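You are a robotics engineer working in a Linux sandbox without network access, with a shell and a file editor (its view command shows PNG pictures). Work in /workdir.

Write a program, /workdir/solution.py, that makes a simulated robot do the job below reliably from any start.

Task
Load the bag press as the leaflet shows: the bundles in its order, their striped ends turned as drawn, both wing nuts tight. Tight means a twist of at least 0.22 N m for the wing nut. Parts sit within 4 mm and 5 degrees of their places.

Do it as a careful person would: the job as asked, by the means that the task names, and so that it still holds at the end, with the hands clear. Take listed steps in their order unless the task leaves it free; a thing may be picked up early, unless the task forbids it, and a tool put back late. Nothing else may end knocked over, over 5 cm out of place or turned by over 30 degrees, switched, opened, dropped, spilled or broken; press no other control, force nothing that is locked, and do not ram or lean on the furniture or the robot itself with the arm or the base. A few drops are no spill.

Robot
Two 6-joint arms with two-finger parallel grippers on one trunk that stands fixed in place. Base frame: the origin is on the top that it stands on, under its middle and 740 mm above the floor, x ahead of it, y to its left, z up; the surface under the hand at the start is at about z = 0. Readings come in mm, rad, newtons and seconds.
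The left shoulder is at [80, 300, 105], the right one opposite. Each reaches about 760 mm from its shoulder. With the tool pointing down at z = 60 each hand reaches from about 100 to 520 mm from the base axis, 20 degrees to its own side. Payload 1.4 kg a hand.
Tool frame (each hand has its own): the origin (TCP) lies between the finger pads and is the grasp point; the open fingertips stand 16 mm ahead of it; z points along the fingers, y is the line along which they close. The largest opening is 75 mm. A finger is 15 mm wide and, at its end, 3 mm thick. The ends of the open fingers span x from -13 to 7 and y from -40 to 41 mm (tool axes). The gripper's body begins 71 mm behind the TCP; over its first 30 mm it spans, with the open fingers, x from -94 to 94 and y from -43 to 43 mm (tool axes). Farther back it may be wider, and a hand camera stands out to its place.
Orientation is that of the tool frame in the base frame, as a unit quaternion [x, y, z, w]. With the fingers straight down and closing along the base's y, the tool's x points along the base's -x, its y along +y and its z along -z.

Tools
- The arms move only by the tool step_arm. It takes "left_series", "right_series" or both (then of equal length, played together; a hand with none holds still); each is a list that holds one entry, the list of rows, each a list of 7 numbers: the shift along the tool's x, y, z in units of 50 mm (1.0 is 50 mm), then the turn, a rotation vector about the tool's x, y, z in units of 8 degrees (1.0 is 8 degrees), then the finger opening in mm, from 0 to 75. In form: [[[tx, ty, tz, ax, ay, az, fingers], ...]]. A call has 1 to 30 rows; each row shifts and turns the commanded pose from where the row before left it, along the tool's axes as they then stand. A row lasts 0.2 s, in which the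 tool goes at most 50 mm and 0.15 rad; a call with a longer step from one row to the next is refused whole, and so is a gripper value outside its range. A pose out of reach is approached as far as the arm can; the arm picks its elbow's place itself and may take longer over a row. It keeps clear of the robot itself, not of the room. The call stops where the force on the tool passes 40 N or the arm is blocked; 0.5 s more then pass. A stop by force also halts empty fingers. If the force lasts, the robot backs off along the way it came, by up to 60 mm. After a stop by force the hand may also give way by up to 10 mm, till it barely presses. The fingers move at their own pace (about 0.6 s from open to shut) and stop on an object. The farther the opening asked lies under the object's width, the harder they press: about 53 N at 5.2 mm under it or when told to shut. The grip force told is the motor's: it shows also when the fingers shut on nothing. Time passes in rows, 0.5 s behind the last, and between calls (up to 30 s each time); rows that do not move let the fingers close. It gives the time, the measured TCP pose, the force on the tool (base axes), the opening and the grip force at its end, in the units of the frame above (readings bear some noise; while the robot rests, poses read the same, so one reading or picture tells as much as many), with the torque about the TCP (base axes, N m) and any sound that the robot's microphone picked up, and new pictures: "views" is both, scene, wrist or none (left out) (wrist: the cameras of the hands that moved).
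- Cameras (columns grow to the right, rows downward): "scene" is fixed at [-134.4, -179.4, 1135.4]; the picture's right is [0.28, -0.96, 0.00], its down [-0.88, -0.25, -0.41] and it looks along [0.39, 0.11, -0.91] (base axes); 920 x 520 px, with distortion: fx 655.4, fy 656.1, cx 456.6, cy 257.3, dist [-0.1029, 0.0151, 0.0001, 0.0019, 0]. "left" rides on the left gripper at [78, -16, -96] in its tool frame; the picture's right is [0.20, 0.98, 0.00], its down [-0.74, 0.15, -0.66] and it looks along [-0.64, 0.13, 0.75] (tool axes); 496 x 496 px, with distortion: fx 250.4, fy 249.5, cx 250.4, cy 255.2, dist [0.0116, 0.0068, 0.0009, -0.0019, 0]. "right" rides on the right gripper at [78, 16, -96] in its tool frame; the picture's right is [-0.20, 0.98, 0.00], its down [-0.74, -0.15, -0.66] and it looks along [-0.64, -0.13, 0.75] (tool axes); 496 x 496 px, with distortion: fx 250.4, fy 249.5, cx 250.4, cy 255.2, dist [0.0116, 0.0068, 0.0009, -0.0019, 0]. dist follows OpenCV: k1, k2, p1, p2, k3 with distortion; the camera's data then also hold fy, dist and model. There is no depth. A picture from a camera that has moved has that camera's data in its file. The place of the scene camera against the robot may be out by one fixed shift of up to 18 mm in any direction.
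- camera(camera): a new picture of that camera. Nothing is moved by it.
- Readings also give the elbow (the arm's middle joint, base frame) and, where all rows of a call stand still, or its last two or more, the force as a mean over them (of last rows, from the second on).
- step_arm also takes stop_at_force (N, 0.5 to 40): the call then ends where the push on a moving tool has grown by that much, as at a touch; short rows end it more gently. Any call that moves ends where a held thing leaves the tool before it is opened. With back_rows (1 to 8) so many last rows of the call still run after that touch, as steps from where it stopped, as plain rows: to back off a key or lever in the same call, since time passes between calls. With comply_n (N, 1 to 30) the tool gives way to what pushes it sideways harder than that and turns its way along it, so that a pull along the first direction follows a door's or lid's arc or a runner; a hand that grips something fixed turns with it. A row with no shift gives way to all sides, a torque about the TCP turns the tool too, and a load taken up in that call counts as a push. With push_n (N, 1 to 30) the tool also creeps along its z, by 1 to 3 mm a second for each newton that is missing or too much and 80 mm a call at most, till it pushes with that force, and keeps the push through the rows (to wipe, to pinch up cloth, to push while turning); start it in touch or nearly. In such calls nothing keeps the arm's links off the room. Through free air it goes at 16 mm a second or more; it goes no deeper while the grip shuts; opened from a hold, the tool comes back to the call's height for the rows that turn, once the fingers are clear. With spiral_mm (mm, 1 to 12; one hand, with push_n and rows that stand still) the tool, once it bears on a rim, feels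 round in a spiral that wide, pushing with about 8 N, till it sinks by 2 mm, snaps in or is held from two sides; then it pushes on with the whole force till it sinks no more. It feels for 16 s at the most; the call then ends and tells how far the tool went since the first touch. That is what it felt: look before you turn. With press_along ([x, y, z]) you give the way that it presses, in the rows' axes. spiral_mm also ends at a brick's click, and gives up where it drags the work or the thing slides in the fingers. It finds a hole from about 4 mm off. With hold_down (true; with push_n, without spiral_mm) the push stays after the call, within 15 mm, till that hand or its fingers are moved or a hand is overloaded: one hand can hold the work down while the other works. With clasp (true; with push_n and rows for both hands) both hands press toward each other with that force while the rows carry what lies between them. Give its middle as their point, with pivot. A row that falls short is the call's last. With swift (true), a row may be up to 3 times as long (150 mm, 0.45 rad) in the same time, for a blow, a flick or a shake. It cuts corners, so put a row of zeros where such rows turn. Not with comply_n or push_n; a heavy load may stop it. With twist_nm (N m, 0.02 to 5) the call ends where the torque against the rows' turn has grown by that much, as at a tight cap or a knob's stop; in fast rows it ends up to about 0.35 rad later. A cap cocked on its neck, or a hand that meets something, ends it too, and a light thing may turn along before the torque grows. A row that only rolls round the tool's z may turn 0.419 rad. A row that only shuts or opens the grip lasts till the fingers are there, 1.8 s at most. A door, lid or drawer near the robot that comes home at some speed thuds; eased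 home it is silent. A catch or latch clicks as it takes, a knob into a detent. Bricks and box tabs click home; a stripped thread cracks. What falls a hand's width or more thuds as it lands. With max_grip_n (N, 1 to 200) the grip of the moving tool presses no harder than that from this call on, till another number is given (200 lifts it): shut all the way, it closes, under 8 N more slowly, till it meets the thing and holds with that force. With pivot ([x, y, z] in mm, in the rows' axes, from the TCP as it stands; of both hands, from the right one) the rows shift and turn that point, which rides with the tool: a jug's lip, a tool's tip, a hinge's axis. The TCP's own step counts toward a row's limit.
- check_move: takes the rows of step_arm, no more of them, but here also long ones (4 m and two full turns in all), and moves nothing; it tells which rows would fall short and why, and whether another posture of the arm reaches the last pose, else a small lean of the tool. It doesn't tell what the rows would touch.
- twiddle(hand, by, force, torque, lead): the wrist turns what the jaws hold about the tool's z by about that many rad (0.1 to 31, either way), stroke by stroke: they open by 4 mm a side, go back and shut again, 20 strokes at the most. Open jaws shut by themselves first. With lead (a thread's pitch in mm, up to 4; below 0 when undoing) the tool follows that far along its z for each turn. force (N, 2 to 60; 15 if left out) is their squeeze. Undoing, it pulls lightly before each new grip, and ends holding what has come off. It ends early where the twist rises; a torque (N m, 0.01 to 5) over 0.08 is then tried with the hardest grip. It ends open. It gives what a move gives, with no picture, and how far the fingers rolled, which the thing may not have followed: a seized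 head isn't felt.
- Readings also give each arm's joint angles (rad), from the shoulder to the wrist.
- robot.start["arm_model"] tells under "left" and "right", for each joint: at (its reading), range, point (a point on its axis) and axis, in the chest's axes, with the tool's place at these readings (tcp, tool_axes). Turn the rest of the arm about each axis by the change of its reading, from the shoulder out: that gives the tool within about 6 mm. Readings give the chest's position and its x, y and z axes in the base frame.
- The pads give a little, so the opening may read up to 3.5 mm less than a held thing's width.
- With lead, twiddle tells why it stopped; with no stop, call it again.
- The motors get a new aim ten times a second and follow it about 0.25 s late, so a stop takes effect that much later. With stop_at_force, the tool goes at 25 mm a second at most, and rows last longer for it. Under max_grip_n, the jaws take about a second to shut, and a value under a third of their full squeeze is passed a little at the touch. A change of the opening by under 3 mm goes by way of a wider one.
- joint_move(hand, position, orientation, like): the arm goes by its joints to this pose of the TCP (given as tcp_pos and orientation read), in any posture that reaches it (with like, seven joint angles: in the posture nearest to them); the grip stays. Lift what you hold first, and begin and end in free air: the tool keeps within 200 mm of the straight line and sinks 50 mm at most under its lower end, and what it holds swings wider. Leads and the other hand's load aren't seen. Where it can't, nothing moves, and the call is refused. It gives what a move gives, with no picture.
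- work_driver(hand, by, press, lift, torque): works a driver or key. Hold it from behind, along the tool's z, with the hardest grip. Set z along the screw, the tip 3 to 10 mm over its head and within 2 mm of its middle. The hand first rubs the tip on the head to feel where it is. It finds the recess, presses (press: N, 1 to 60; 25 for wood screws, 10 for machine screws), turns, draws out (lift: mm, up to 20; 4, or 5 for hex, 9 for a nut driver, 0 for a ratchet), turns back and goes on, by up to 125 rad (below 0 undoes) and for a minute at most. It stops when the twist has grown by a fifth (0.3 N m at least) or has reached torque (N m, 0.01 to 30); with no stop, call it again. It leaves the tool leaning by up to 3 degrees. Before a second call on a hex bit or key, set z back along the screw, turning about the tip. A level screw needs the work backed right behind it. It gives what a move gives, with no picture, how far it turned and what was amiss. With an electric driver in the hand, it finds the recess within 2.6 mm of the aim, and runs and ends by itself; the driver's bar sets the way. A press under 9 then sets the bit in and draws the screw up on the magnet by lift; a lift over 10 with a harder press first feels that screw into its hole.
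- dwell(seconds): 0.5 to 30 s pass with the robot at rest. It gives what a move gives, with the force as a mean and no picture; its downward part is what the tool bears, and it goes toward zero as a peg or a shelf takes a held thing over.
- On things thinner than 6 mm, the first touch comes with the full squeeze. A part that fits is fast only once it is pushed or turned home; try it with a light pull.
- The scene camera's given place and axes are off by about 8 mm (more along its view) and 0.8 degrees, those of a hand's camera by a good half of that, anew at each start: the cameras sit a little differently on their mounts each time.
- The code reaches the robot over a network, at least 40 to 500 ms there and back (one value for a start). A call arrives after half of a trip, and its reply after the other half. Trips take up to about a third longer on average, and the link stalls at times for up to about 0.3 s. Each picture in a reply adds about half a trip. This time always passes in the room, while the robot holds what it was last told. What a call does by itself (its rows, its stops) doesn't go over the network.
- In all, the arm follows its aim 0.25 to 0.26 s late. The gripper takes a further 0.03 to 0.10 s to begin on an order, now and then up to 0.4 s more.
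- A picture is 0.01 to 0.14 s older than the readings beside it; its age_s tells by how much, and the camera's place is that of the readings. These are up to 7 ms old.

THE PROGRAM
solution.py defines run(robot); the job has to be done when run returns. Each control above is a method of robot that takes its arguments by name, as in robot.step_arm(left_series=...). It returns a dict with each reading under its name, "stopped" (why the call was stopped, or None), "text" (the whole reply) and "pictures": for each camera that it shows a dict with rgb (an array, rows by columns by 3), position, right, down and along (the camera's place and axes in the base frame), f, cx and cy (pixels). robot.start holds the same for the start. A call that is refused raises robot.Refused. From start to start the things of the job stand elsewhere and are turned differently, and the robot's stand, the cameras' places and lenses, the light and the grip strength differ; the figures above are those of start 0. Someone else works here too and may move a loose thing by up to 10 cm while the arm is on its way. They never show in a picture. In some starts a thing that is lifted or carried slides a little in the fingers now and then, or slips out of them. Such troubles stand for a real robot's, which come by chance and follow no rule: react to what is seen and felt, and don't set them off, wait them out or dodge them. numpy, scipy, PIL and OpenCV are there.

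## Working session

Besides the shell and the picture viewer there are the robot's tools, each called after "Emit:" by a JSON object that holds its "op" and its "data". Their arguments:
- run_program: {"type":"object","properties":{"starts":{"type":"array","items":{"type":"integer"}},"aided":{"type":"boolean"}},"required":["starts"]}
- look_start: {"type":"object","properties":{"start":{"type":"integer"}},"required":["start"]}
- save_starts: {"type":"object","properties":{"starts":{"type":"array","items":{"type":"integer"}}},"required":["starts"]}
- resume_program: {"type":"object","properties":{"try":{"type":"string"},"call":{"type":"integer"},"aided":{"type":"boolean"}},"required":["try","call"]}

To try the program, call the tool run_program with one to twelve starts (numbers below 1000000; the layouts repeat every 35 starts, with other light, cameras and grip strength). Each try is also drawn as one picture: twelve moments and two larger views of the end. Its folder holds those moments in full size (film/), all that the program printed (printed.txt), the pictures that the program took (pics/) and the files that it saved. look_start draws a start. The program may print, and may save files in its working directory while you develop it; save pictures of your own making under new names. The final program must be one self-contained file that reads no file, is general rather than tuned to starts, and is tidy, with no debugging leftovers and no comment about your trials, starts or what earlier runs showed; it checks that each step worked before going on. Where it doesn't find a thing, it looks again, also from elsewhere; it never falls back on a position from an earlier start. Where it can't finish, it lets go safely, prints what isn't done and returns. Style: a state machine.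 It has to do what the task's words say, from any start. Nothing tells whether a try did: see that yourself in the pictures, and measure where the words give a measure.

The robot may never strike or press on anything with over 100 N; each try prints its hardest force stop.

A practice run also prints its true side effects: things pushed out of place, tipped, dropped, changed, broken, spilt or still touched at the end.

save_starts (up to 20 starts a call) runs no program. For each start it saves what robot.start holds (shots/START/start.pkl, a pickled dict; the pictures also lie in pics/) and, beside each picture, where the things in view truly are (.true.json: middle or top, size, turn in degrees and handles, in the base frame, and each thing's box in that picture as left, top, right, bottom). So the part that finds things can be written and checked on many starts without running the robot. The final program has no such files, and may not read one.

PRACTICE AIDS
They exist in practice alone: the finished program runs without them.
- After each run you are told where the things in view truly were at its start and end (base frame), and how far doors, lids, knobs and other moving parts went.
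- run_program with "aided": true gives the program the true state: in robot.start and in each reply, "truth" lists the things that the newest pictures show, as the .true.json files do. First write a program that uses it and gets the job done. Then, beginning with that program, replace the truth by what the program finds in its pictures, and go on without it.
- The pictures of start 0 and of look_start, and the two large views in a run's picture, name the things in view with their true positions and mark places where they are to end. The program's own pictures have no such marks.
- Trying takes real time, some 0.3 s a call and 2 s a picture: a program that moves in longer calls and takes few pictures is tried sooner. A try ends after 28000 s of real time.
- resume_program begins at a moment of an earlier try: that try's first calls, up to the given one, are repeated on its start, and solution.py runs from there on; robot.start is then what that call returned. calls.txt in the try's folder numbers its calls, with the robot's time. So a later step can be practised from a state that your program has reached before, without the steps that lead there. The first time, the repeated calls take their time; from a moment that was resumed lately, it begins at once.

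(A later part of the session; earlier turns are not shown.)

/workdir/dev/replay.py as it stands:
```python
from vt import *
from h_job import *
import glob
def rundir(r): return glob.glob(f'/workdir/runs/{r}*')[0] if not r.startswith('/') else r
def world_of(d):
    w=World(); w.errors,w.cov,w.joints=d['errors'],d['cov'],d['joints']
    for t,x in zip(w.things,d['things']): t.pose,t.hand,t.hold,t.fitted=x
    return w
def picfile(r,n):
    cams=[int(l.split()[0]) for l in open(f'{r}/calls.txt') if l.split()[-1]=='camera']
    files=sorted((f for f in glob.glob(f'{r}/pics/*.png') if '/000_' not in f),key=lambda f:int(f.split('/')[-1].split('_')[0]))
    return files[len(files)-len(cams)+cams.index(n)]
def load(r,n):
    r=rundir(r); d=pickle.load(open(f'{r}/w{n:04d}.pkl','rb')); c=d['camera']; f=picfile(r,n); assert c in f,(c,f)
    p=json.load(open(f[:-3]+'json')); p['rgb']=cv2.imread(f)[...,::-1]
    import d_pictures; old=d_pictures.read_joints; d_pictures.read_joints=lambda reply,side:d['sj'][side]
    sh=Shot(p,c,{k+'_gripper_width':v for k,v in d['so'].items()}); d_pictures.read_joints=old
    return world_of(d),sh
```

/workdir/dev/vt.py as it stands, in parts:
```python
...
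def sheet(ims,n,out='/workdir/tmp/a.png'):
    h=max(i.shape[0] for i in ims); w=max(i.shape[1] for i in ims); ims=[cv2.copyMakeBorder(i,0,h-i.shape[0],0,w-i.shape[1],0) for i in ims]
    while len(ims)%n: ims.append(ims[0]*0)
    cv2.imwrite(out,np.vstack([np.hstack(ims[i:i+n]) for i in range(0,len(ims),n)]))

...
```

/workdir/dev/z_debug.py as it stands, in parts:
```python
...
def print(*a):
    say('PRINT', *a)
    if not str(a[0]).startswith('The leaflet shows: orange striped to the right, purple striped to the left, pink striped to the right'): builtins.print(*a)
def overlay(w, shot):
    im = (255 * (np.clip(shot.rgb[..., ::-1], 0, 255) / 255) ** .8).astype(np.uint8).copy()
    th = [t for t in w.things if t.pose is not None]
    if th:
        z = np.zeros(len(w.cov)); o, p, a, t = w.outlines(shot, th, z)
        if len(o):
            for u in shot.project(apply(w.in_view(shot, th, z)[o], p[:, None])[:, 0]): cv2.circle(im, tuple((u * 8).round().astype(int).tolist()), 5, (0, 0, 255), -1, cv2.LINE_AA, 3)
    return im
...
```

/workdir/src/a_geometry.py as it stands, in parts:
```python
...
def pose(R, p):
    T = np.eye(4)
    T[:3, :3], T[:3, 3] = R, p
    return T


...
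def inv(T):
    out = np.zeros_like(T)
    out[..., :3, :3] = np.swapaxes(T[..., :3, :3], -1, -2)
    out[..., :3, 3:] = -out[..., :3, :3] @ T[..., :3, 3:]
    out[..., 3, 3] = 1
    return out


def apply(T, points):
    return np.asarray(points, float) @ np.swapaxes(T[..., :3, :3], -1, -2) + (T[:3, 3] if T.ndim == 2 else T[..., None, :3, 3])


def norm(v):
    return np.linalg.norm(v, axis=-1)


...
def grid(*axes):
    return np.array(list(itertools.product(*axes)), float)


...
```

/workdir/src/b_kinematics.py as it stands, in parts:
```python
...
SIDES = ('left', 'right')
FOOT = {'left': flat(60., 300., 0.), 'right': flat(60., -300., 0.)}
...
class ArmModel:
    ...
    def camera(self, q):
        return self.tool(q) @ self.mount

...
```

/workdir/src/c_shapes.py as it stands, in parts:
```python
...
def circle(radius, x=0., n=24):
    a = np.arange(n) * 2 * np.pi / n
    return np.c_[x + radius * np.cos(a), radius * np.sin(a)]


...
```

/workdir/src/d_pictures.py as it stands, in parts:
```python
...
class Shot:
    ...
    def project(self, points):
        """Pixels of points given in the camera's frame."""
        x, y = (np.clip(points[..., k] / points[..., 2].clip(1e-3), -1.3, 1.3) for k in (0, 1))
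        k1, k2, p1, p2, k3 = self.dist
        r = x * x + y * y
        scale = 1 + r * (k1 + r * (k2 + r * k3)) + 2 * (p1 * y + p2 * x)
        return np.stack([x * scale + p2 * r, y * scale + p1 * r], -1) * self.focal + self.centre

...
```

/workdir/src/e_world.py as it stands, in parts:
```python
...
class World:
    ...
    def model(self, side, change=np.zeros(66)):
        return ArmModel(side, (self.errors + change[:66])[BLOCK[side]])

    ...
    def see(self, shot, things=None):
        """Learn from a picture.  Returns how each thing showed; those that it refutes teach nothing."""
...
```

View /workdir/tmp/a.png

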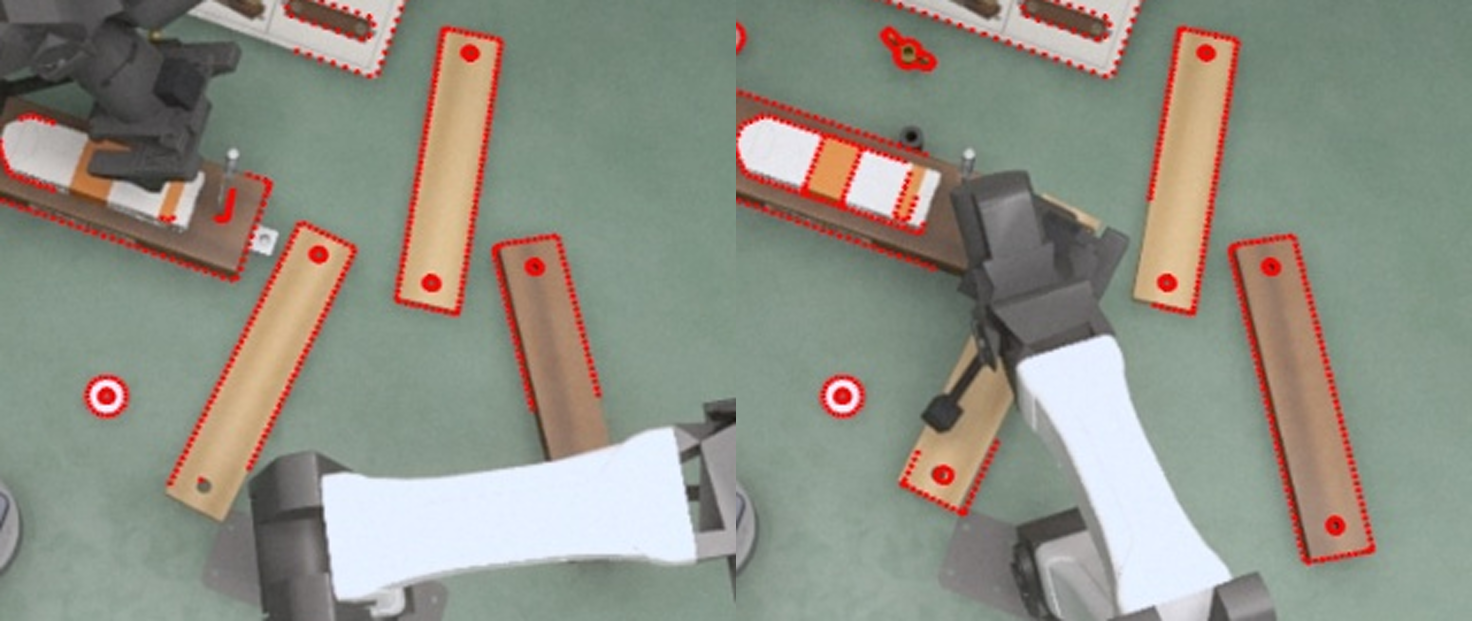

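```bash
cd /workdir; cat > tmp/t1.py <<'E'
import sys; sys.path[:0]=['/workdir/dev','/workdir/src']
from replay import *
best=[]
for r in ('030_start2','030_start1','030_start20'):
  for f in sorted(glob.glob(rundir(r)+'/w*.pkl')):
    d=pickle.load(open(f,'rb'))
    if d['camera']=='scene': continue
    w=world_of(d); C=w.model(d['camera']).camera(d['sj'][d['camera']])
    for side in SIDES:
        p=apply(inv(C),FOOT[side][:3,3]+[0,0,20])
        if p[2]>50 and abs(p[:2]/p[2]).max()<0.62: best.append((round(p[2]),r,int(f[-8:-4]),side,C[:3,3].round().tolist()))
best.sort(); print(best[:25])
E
OMP_NUM_THREADS=1 python tmp/t1.py
```

```text
[(384, '030_start1', 359, 'right', [107.0, 141.0, 90.0]), (390, '030_start1', 354, 'right', [109.0, 144.0, 102.0]), (405, '030_start2', 333, 'right', [150.0, 161.0, 100.0]), (405, '030_start20', 333, 'right', [150.0, 161.0, 100.0]), (412, '030_start2', 326, 'right', [149.0, 162.0, 113.0]), (412, '030_start20', 326, 'right', [149.0, 162.0, 113.0]), (414, '030_start1', 352, 'right', [108.0, 143.0, 145.0]), (416, '030_start1', 362, 'right', [107.0, 145.0, 144.0]), (437, '030_start2', 324, 'right', [149.0, 162.0, 155.0]), (437, '030_start20', 324, 'right', [149.0, 162.0, 155.0]), (438, '030_start2', 336, 'right', [149.0, 161.0, 155.0]), (438, '030_start20', 336, 'right', [149.0, 161.0, 155.0]), (462, '030_start1', 32, 'right', [287.0, 123.0, 289.0]), (498, '030_start2', 31, 'right', [312.0, 171.0, 243.0]), (498, '030_start20', 31, 'right', [312.0, 171.0, 243.0]), (591, '030_start1', 749, 'right', [321.0, 297.0, 210.0]), (601, '030_start1', 706, 'right', [325.0, 297.0, 213.0]), (601, '030_start1', 741, 'right', [326.0, 297.0, 205.0]), (602, '030_start1', 666, 'right', [327.0, 297.0, 213.0]), (602, '030_start1', 681, 'right', [327.0, 296.0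, 208.0]), (602, '030_start1', 686, 'right', [325.0, 298.0, 213.0]), (602, '030_start1', 696, 'right', [326.0, 297.0, 211.0]), (602, '030_start1', 721, 'right', [326.0, 297.0, 206.0]), (603, '030_start1', 646, 'right', [326.0, 297.0, 215.0]), (603, '030_start1', 661, 'right', [326.0, 297.0, 212.0])]
```

```bash
cd /workdir && sed -i "s#glob.glob(f'/workdir/runs/{r}\*')\[0\]#sorted(glob.glob(f'/workdir/runs/{r}*'))[0]#" dev/replay.py && cat > tmp/t1.py <<'E'
import sys; sys.path[:0]=['/workdir/dev','/workdir/src']
from replay import *
ims=[]
for r,n in (('030_start1',359),('030_start20',333),('030_start1',32),('030_start2',80)):
    w,sh=load(r,n); C=inv(w.camera(sh))
    c=sh.project(apply(C,[[60,-300,20.]]))[0].astype(int); k=4; h=90
    x0,y0=np.clip(c-h,0,sh.size-2*h)
    im=cv2.resize((255*(np.clip(sh.rgb[y0:y0+2*h,x0:x0+2*h,::-1],0,255)/255)**.7).astype(np.uint8),None,fx=k,fy=k,interpolation=cv2.INTER_CUBIC)
    for z,col in ((0,(0,0,255)),(32,(255,0,0))):
        for u in sh.project(apply(C,grid((14,106),(-410,-190),[z]))): cv2.circle(im,tuple(((u-[x0,y0]+.5)*k).astype(int).tolist()),4,col,1)
    ims.append(im)
sheet(ims,2)
E
OMP_NUM_THREADS=1 python tmp/t1.py
```

```text
(no output)
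```

View /workdir/tmp/a.png

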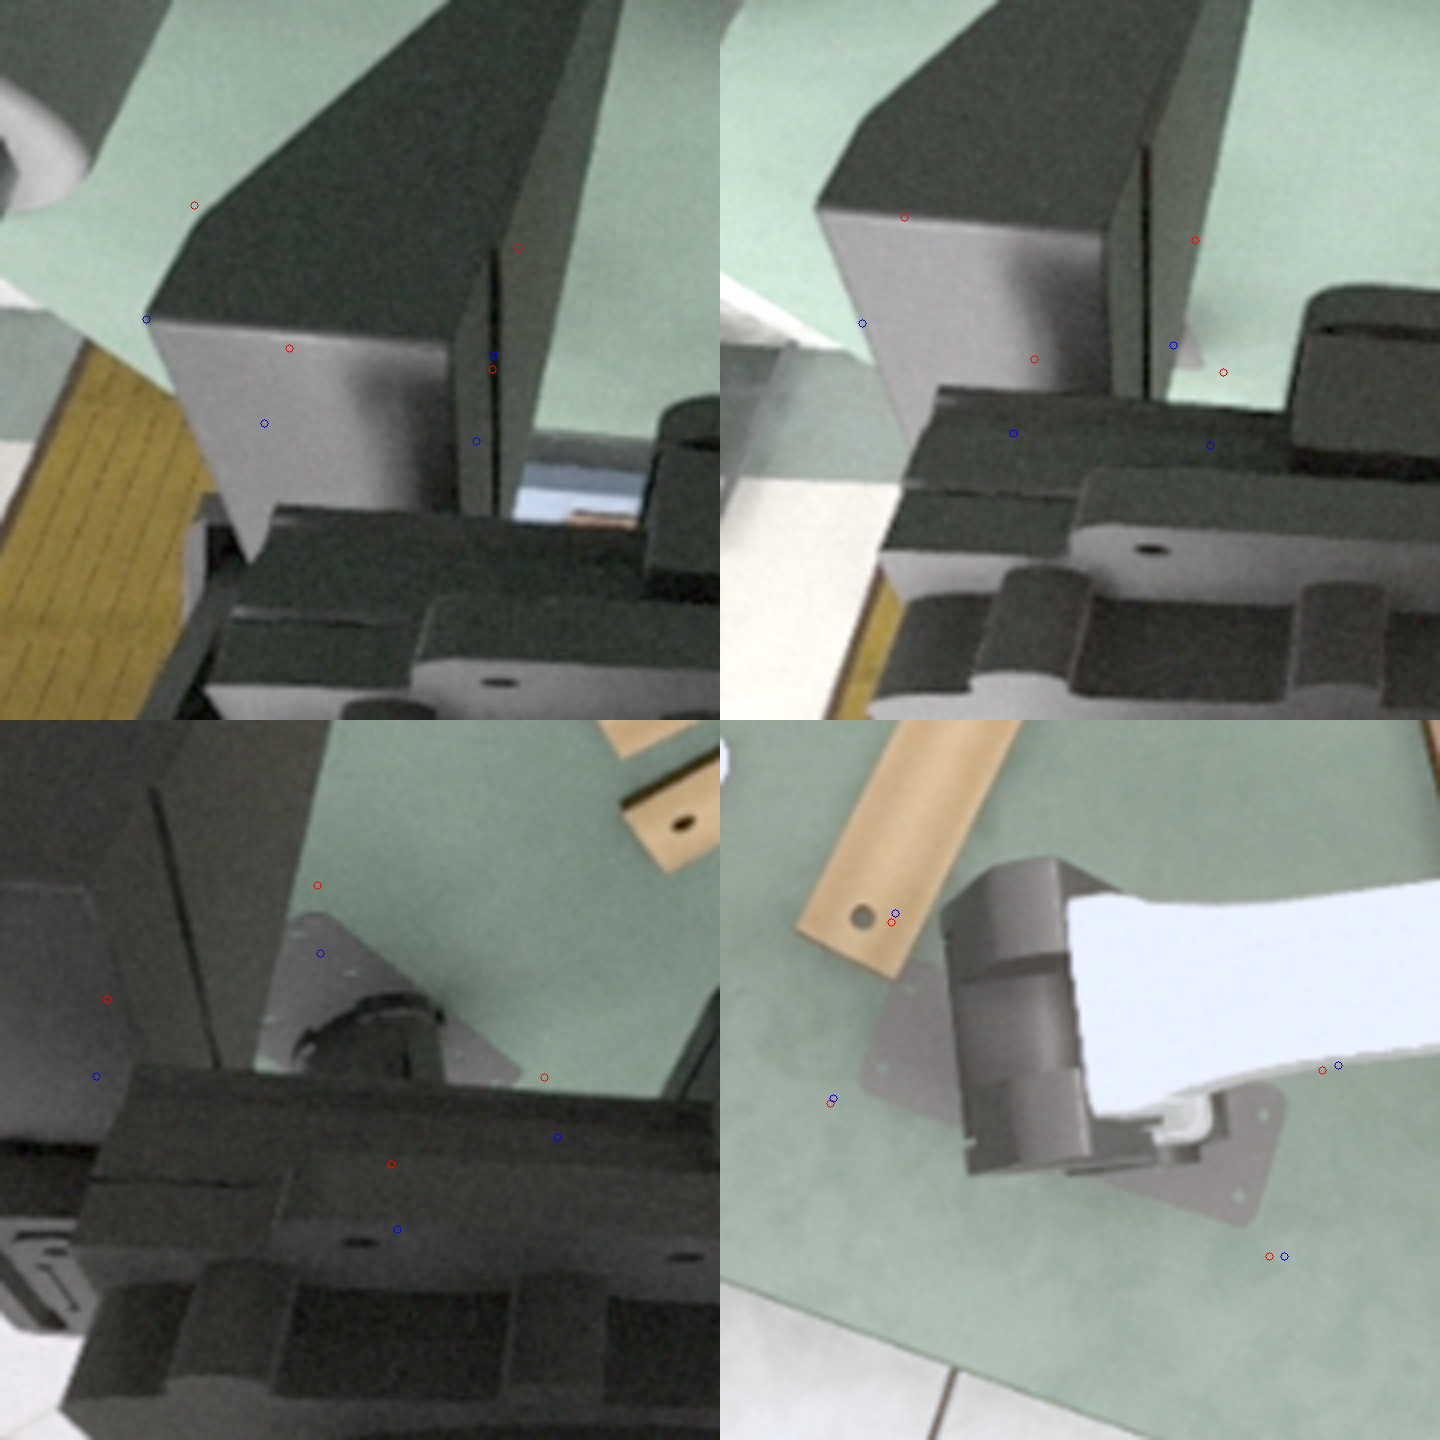

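```bash
cd /workdir && cat > tmp/t1.py <<'E'
import cv2,numpy as np
ims=[cv2.imread(f'/workdir/runs/030_start20/v{n:04d}.jpg') for n in (57,60,73)]
cv2.imwrite('/workdir/tmp/a.png',np.hstack(ims))
E
python tmp/t1.py; sed -n '1,42p' runs/030_start20/out.txt | grep -v "^     \." | cut -c1-150; sed -n '638,650p' runs/030_start20/out.txt | cut -c1-200
```

```text
BEGIN 0 t 0.0 cpu 0 
SURVEY 2 t 7.8 cpu 0 
   find orange bundle 1 None
   find pink bundle 1 None
   see 5 left 10 
   see 8 right 10 
   see 10 right 12 
CALIBRATE 11 t 27.1 cpu 4 
   see 13 right 3 pre?(179,0.40,0.00) bea?(142,0.00,0.00) 
   see 16 right 2 
   see 18 right 7 
   see 20 right 11 
   see 22 right 8 pre?(985,0.46,0.00) pin?(59,0.43,0.00) 
   see 25 left 4 
   see 27 left 3 
   see 29 left 10 
   see 31 left 8 
   see 33 left 12 
READ_LEAFLET 33 t 84.4 cpu 6 
     . 524 l 4 at [315.5 229.6 189.4] lag [-0.5  1.  -1.5] F [-0.1  0.   0.1] Mz -0.01 w 32.8 
     . 525 l 1 at [316.6 229.6 199.3] lag [ 1.1 -0.  -2.1] F [-2.9 -0.2 -3.2] Mz 0.01 w 32.8 
NEXT_STEP 525 t 698.0 cpu 26 nut [315.4 223.6 170.5] rel [-115.    -0.   170.5    0.     0.   177.3] true [327.0, 213.0, 194.0] 13.0 0 181.0
PLAN 525 t 698.0 cpu 26 
APPROACH 525 t 698.0 cpu 26 nut [ 495.7 -114.     0. ] rel [227.  171.8  -0.1   0.    0.  167.2] true [327.0, 213.0, 194.0] 13.0 0 181.0
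   carry right True [  4.4   0.  -20.    0.  -23.9   0. ] [321.2  -6.3 172. ] roll -0
PRINT Setback in approach: there is no free way
RECOVER 525 t 698.0 cpu 27 nut [ 495.7 -114.     0. ] rel [227.  171.8  -0.1   0.    0.  167.2] true [327.0, 213.0, 194.0] 13.0 0 181.0
     . 526 l 1 at [316.7 229.6 199.4] lag [ 1.2 -0.  -2. ] F [-2.1 -0.8 -3.3] Mz 0.0 w 32.8 
SEARCH 526 t 700.2 cpu 27 
PRINT Setback in search: there is no free way
RECOVER 526 t 700.2 cpu 28 
     . 527 l 1 at [316.8 229.6 199.5] lag [ 1.3 -0.  -1.9] F [-3.  -1.  -2.2] Mz -0.02 w 32.8 
```

View /workdir/tmp/a.png

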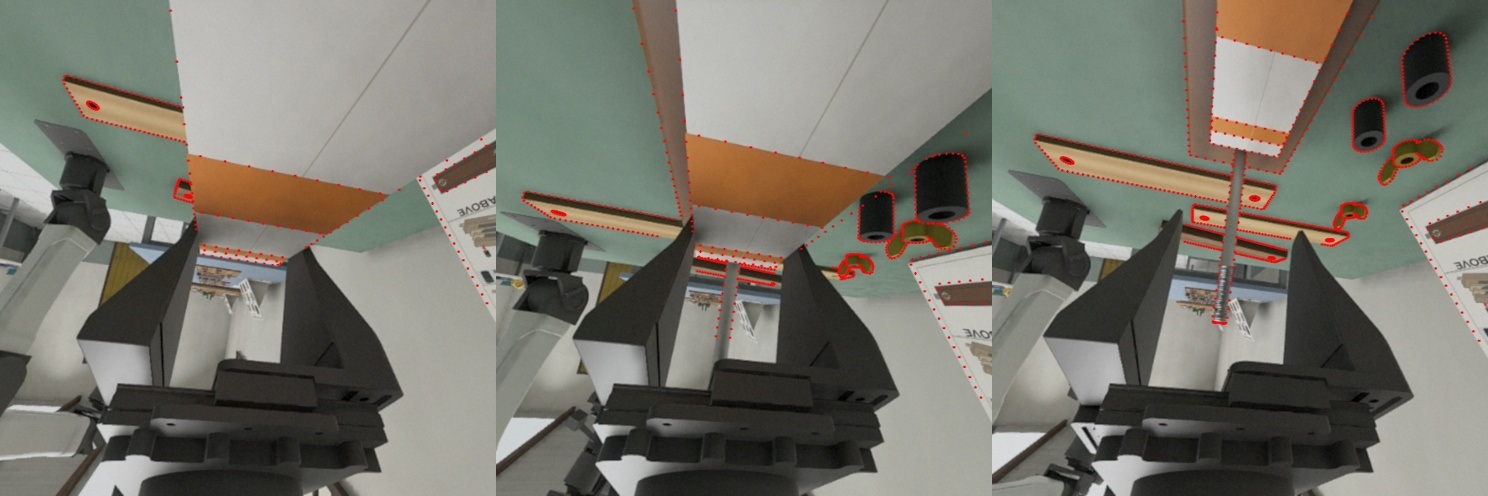

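```bash
cd /workdir && cat > dev/held.py <<'E'
import sys,re,glob,collections
# found share of the worked-on part, per state and kind, in hand pictures
S=collections.defaultdict(list)
for r in sys.argv[1:]:
  for d in sorted(glob.glob(f'/workdir/runs/{r}*')):
    st=kind=None
    for l in open(d+'/out.txt'):
        m=re.match(r'([A-Z_]+) \d+ t [\d.]+ cpu \d+ (\w+)( bundle)?',l)
        if m: st,kind=m[1],m[2]
        if l.startswith('   see') and 'scene' not in l and kind:
            x=re.findall(kind[:3]+r'[?!]?\((\d+),([\d.]+),([\d.]+)\)',l)
            k='bundle' if kind in('orange','purple','pink') else kind
            S[k,st].append(max((float(a[1]) for a in x),default=-1))
for k in sorted(S):
    v=sorted(S[k]); print(*k,len(v),' '.join('%.2f'%x for x in v[:7]),'med %.2f'%v[len(v)//2])
E
python dev/held.py 029 030_start1 030_start20; grep -n "^THREAD" runs/030_start20/out.txt | tail -1; awk '/^APPROACH 4[0-9][0-9] .*nut/,0' runs/030_start20/out.txt | grep -E "^[A-Z]|see|carry| l 5 " | cut -c1-200 | head -44
```

```text
beam APPROACH 5 0.98 1.00 1.00 1.00 1.00 med 1.00
beam BRING 5 0.86 0.86 0.93 0.96 0.97 med 0.93
beam DESCEND 10 0.84 0.88 0.95 0.95 0.96 0.99 0.99 med 0.99
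beam RELEASE 5 0.67 0.69 0.70 0.70 0.71 med 0.70
beam TAKE 5 0.96 0.98 0.99 0.99 1.00 med 0.99
beam THREAD 5 0.84 0.89 0.90 1.00 1.00 med 0.90
board APPROACH 20 0.85 0.98 1.00 1.00 1.00 1.00 1.00 med 1.00
board BRING 11 0.61 0.92 0.93 0.93 0.95 0.96 0.98 med 0.96
board DESCEND 32 0.84 0.96 0.97 0.97 0.97 0.97 0.98 med 0.99
board RELEASE 11 0.95 0.97 0.98 0.99 1.00 1.00 1.00 med 1.00
board TAKE 11 0.60 0.69 0.70 0.84 0.99 1.00 1.00 med 1.00
board THREAD 13 0.59 0.83 0.93 0.94 0.95 0.95 0.96 med 0.96
bundle APPROACH 27 0.25 0.26 0.63 0.68 0.75 0.76 0.77 med 0.83
bundle BRING 23 0.53 0.58 0.58 0.62 0.67 0.70 0.72 med 0.76
bundle DESCEND 48 0.01 0.54 0.61 0.64 0.71 0.73 0.74 med 0.84
bundle LOWER 23 0.44 0.59 0.61 0.65 0.65 0.66 0.75 med 0.82
bundle RELEASE 23 0.59 0.67 0.74 0.74 0.77 0.79 0.79 med 0.84
bundle TAKE 23 0.58 0.63 0.67 0.73 0.74 0.74 0.75 med 0.79
nut APPROACH 14 0.49 0.50 0.55 0.57 0.58 0.58 0.61 med 0.63
nut BRING 5 0.44 0.44 0.51 0.56 0.66 med 0.51
nut DESCEND 25 0.32 0.34 0.41 0.41 0.43 0.44 0.45 med 0.52
nut REGRIP 90 0.30 0.44 0.46 0.46 0.47 0.49 0.51 med 0.64
nut TAKE 5 0.42 0.44 0.49 0.54 0.58 med 0.49
nut TIGHTEN 6 0.58 0.59 0.62 0.65 0.74 0.84 med 0.65
sleeve APPROACH 16 0.51 0.55 0.60 0.60 0.62 0.64 0.65 med 0.71
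sleeve BRING 8 0.70 0.82 0.84 0.94 0.95 0.95 1.00 med 0.95
sleeve DESCEND 31 0.17 0.19 0.23 0.24 0.28 0.28 0.31 med 0.59
sleeve NEXT_STEP 1 -1.00 med -1.00
sleeve RELEASE 8 0.70 0.71 0.72 0.76 0.76 0.79 0.80 med 0.76
sleeve TAKE 8 0.58 0.71 0.74 0.81 0.90 1.00 1.00 med 0.90
washer APPROACH 15 0.52 0.56 0.57 0.58 0.62 0.64 0.75 med 0.78
washer BRING 6 0.07 0.42 0.49 0.58 0.63 0.84 med 0.58
washer DESCEND 22 0.12 0.13 0.36 0.38 0.44 0.44 0.46 med 0.64
washer RELEASE 6 0.28 0.36 0.78 0.95 1.00 1.00 med 0.95
washer TAKE 6 0.36 0.75 0.94 0.94 0.95 1.00 med 0.94
522:THREAD 409 t 560.5 cpu 25 nut [312.3 224.4 181.1] rel [-115.8   -3.1  181.1   -0.5   -0.6  -79.9] true [327.0, 213.0, 194.0] 13.0 0 181.0
```

```bash
cd /workdir && sed -n '500,640p' runs/030_start20/out.txt | grep -E "^[A-Z]|see|carry| l 5 " | cut -c1-180 | head -40; cat > tmp/t1.py <<'E'
import sys; sys.path[:0]=['/workdir/dev','/workdir/src']
from replay import *
import re
ims=[]
for r in ('030_start20','030_start1'):
    L=open(rundir(r)+'/out.txt').read().split('\n'); st=None; got=[]
    for l in L:
        m=re.match(r'([A-Z_]+) \d+ t [\d.]+ cpu \d+ (\w+)',l)
        if m: st=m[1],m[2]
        if l.startswith('   see') and st and st[1]=='nut' and st[0] in('DESCEND','TAKE','BRING'): got.append(int(l.split()[1]))
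    for n in got[-4:] if r[-1]=='0' else got[1:3]+got[-4:]:
        w,sh=load(r,n); w.see(sh); C=inv(w.camera(sh))
        nut=min((t for t in w.parts if t.kind=='nut' and t.pose is not None),key=lambda t:norm(apply(C,t.pose[:3,3])))
        c=sh.project(apply(C@nut.pose,[[0,0,13.]]))[0].astype(int); k=3; h=50
        x0,y0=np.clip(c-h,0,sh.size-2*h)
        ims.append(overlay(w,sh,k)[y0*k:(y0+2*h)*k,x0*k:(x0+2*h)*k])
sheet(ims,5)
E
OMP_NUM_THREADS=1 python tmp/t1.py
```

```text
DESCEND 392 t 538.0 cpu 24 nut [474.3   1.7   0. ] rel [110.7 153.3  -0.1   0.    0.  163.9] true [483.0, -8.0, 13.0] -104.0 0 0.0
   see 394 left 4 pre?(273,0.43,0.11) nut?(250,0.44,0.08) [ 2.   0.5  0.   0.   0.  -2.5] sd [0.7 0.4 0.  0.  0.  0.7]
     . 402 l 5 at [475.1   9.7  22.2] lag [ 1.1 -1.   0. ] F [ 6.7 -3.5  0.8] Mz -0.03 w 33.2 
   see 404 left 3 pre?(260,0.37,0.13) nut?(264,0.32,0.14) [ 2.2 -1.  -0.   0.   0.  -3.3] sd [0.8 0.4 0.  0.  0.  0.6]
TAKE 404 t 552.0 cpu 24 nut [474.8   4.7  -0. ] rel [107.8 153.8  -0.1   0.    0.  165.5] true [483.0, -8.0, 13.0] -104.0 0 0.0
   see 407 left 5 pre?(287,0.40,0.00) nut?(199,0.42,0.07) [ 0.1 -0.6 -0.1 -0.   0.  -4.2] sd [0.8 0.4 0.4 0.6 0.7 0.5]
BRING 407 t 555.6 cpu 25 nut [477.1   3.8  57.9] rel [108.8 156.1  57.8  -0.4  -0.6 163.2] true [483.0, -8.0, 71.0] -102.0 1 58.0
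   see 409 left 8 pre?(81,0.30,0.00) nut?(199,0.44,0.03) sle?(159,0.31,0.00) [-0.  -0.  -0.  -0.1 -0.2  0. ] sd [1.  0.3 0.5 0.6 0.8 0.4]
THREAD 409 t 560.5 cpu 25 nut [312.3 224.4 181.1] rel [-115.8   -3.1  181.1   -0.5   -0.6  -79.9] true [327.0, 213.0, 194.0] 13.0 0 181.0
     . 420 l 5 at [315.5 224.7 174.1] lag [-0.9  1.1  3.4] F [-4.2  0.2 12.5] Mz 0.03 w 19.8 
     . 431 l 5 at [317.  223.6 174.2] lag [-0.4  0.9  5.1] F [-2.7  0.3 11.9] Mz 0.0 w 19.8 
     . 438 l 5 at [316.5 224.7 174. ] lag [-1.   1.   5.1] F [-3.   0.  12.7] Mz 0.0 w 19.8 
     . 448 l 5 at [315.  225.2 174.2] lag [-1.6  1.2  2.6] F [-3.6  0.3 11.9] Mz 0.04 w 19.8 
     . 459 l 5 at [314.6 224.1 174.5] lag [-0.6  1.   2.9] F [-3.4 -0.1 11.1] Mz 0.06 w 19.8 
     . 468 l 5 at [314.5 223.4 174. ] lag [-1.1  0.9  5.8] F [-4.5  0.3 14.2] Mz 0.03 w 19.8 
     . 478 l 5 at [315.5 222.5 174.2] lag [-1.8  0.7  2.6] F [-3.8 -0.2 12.6] Mz 0.01 w 19.8 
     . 489 l 5 at [318.2 223.6 174.1] lag [-1.  -0.8  2.1] F [-4.1 -0.1 12.6] Mz 0.0 w 19.8 
     . 500 l 5 at [317.5 225.1 174.4] lag [-0.9 -0.2  3. ] F [-2.2  0.3 11.1] Mz -0.03 w 19.8 
     . 511 l 5 at [317.  225.4 174.3] lag [-0.3  0.8  3.2] F [-2.5 -0.8 13.4] Mz -0.01 w 19.8 
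     . 522 l 5 at [315.5 226.5 171.2] lag [ 0.   0.2 -1.1] F [ 2.8 -2.7  5.2] Mz 0.03 w 19.8 
START_NUT 522 t 691.4 cpu 25 nut [315.5 226.5 171.2] rel [-117.9    0.1  171.1    0.3    0.5  -79.5] true [327.0, 213.0, 194.0] 13.0 0 181.0
NEXT_STEP 525 t 698.0 cpu 26 nut [315.4 223.6 170.5] rel [-115.    -0.   170.5    0.     0.   177.3] true [327.0, 213.0, 194.0] 13.0 0 181.0
```

View /workdir/tmp/a.png

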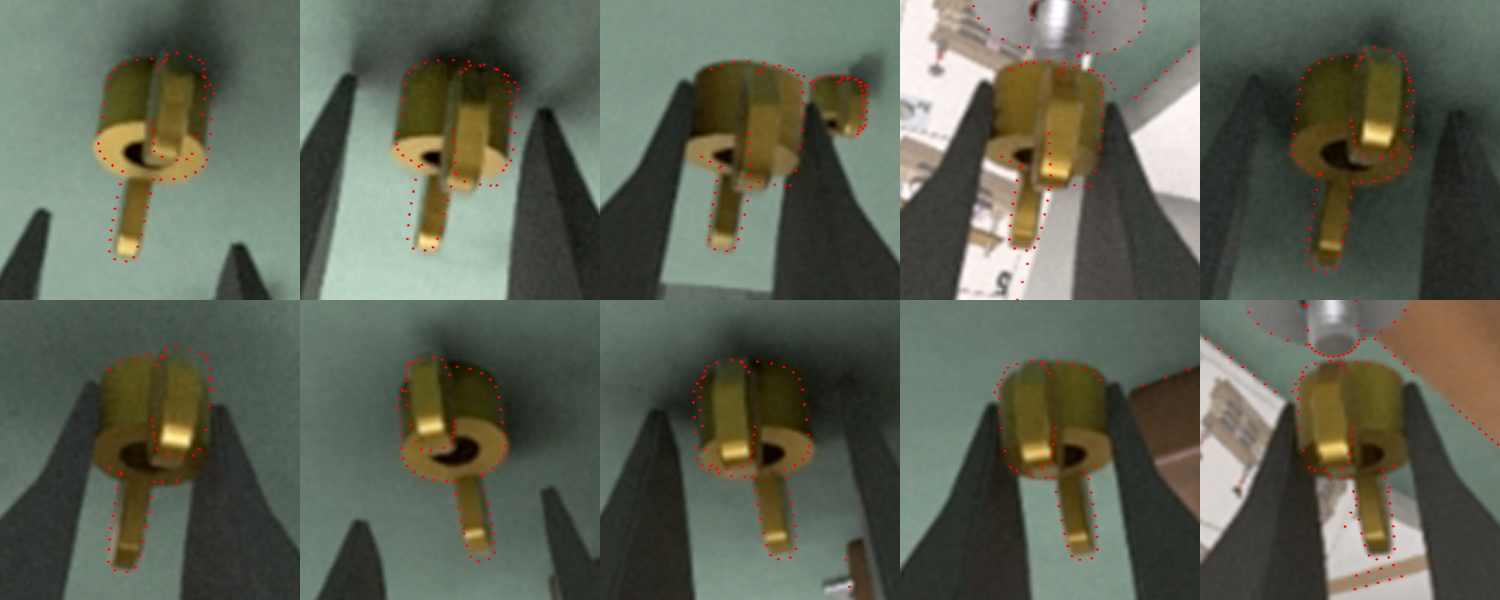

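```bash
cd /workdir && cat > tmp/t1.py <<'E'
import sys; sys.path[:0]=['/workdir/dev','/workdir/src']
from replay import *
import re
ims=[]; c=[]
for r in ('030_start1','029_start0'):
    L=open(rundir(r)+'/out.txt').read().split('\n'); st=None
    for l in L:
        m=re.match(r'([A-Z_]+) \d+ t [\d.]+ cpu \d+ (\w+)',l)
        if m: st=m[1],m[2]
        if l.startswith('   see') and st and st[0]=='REGRIP': c.append((r,int(l.split()[1])))
for r,n in c[2:44:6]:
    w,sh=load(r,n); w.see(sh); C=inv(w.camera(sh))
    nut=min((t for t in w.parts if t.kind=='nut' and t.pose is not None),key=lambda t:norm(apply(C,t.pose[:3,3])))
    u=sh.project(apply(C@nut.pose,[[0,0,13.]]))[0].astype(int); k=3; h=62
    x0,y0=np.clip(u-h,0,sh.size-2*h)
    ims.append(overlay(w,sh,k)[y0*k:(y0+2*h)*k,x0*k:(x0+2*h)*k])
w,sh=load('030_start20',60); ims.append(overlay(w,sh,4)[200*4:293*4,375*4:468*4])
sheet(ims,4)
E
OMP_NUM_THREADS=1 python tmp/t1.py; python - <<'E'
import json,glob
f=sorted(glob.glob('/workdir/shots/0/pics/*scene*.true.json'))[0]
d=json.load(open(f)); d=d if isinstance(d,list) else d.get('things',d)
print([x for x in d if 'nut' in x['name']][0])
E
```

```text
{'name': 'wing nut', 'centre': [211.0, 96.0, 13.0], 'size': [54.0, 21.0, 26.0], 'yaw': -10.0, 'tilt': 0, 'foot_top_z': [0.0, 26.0], 'box': [367, 294, 383, 321]}
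```

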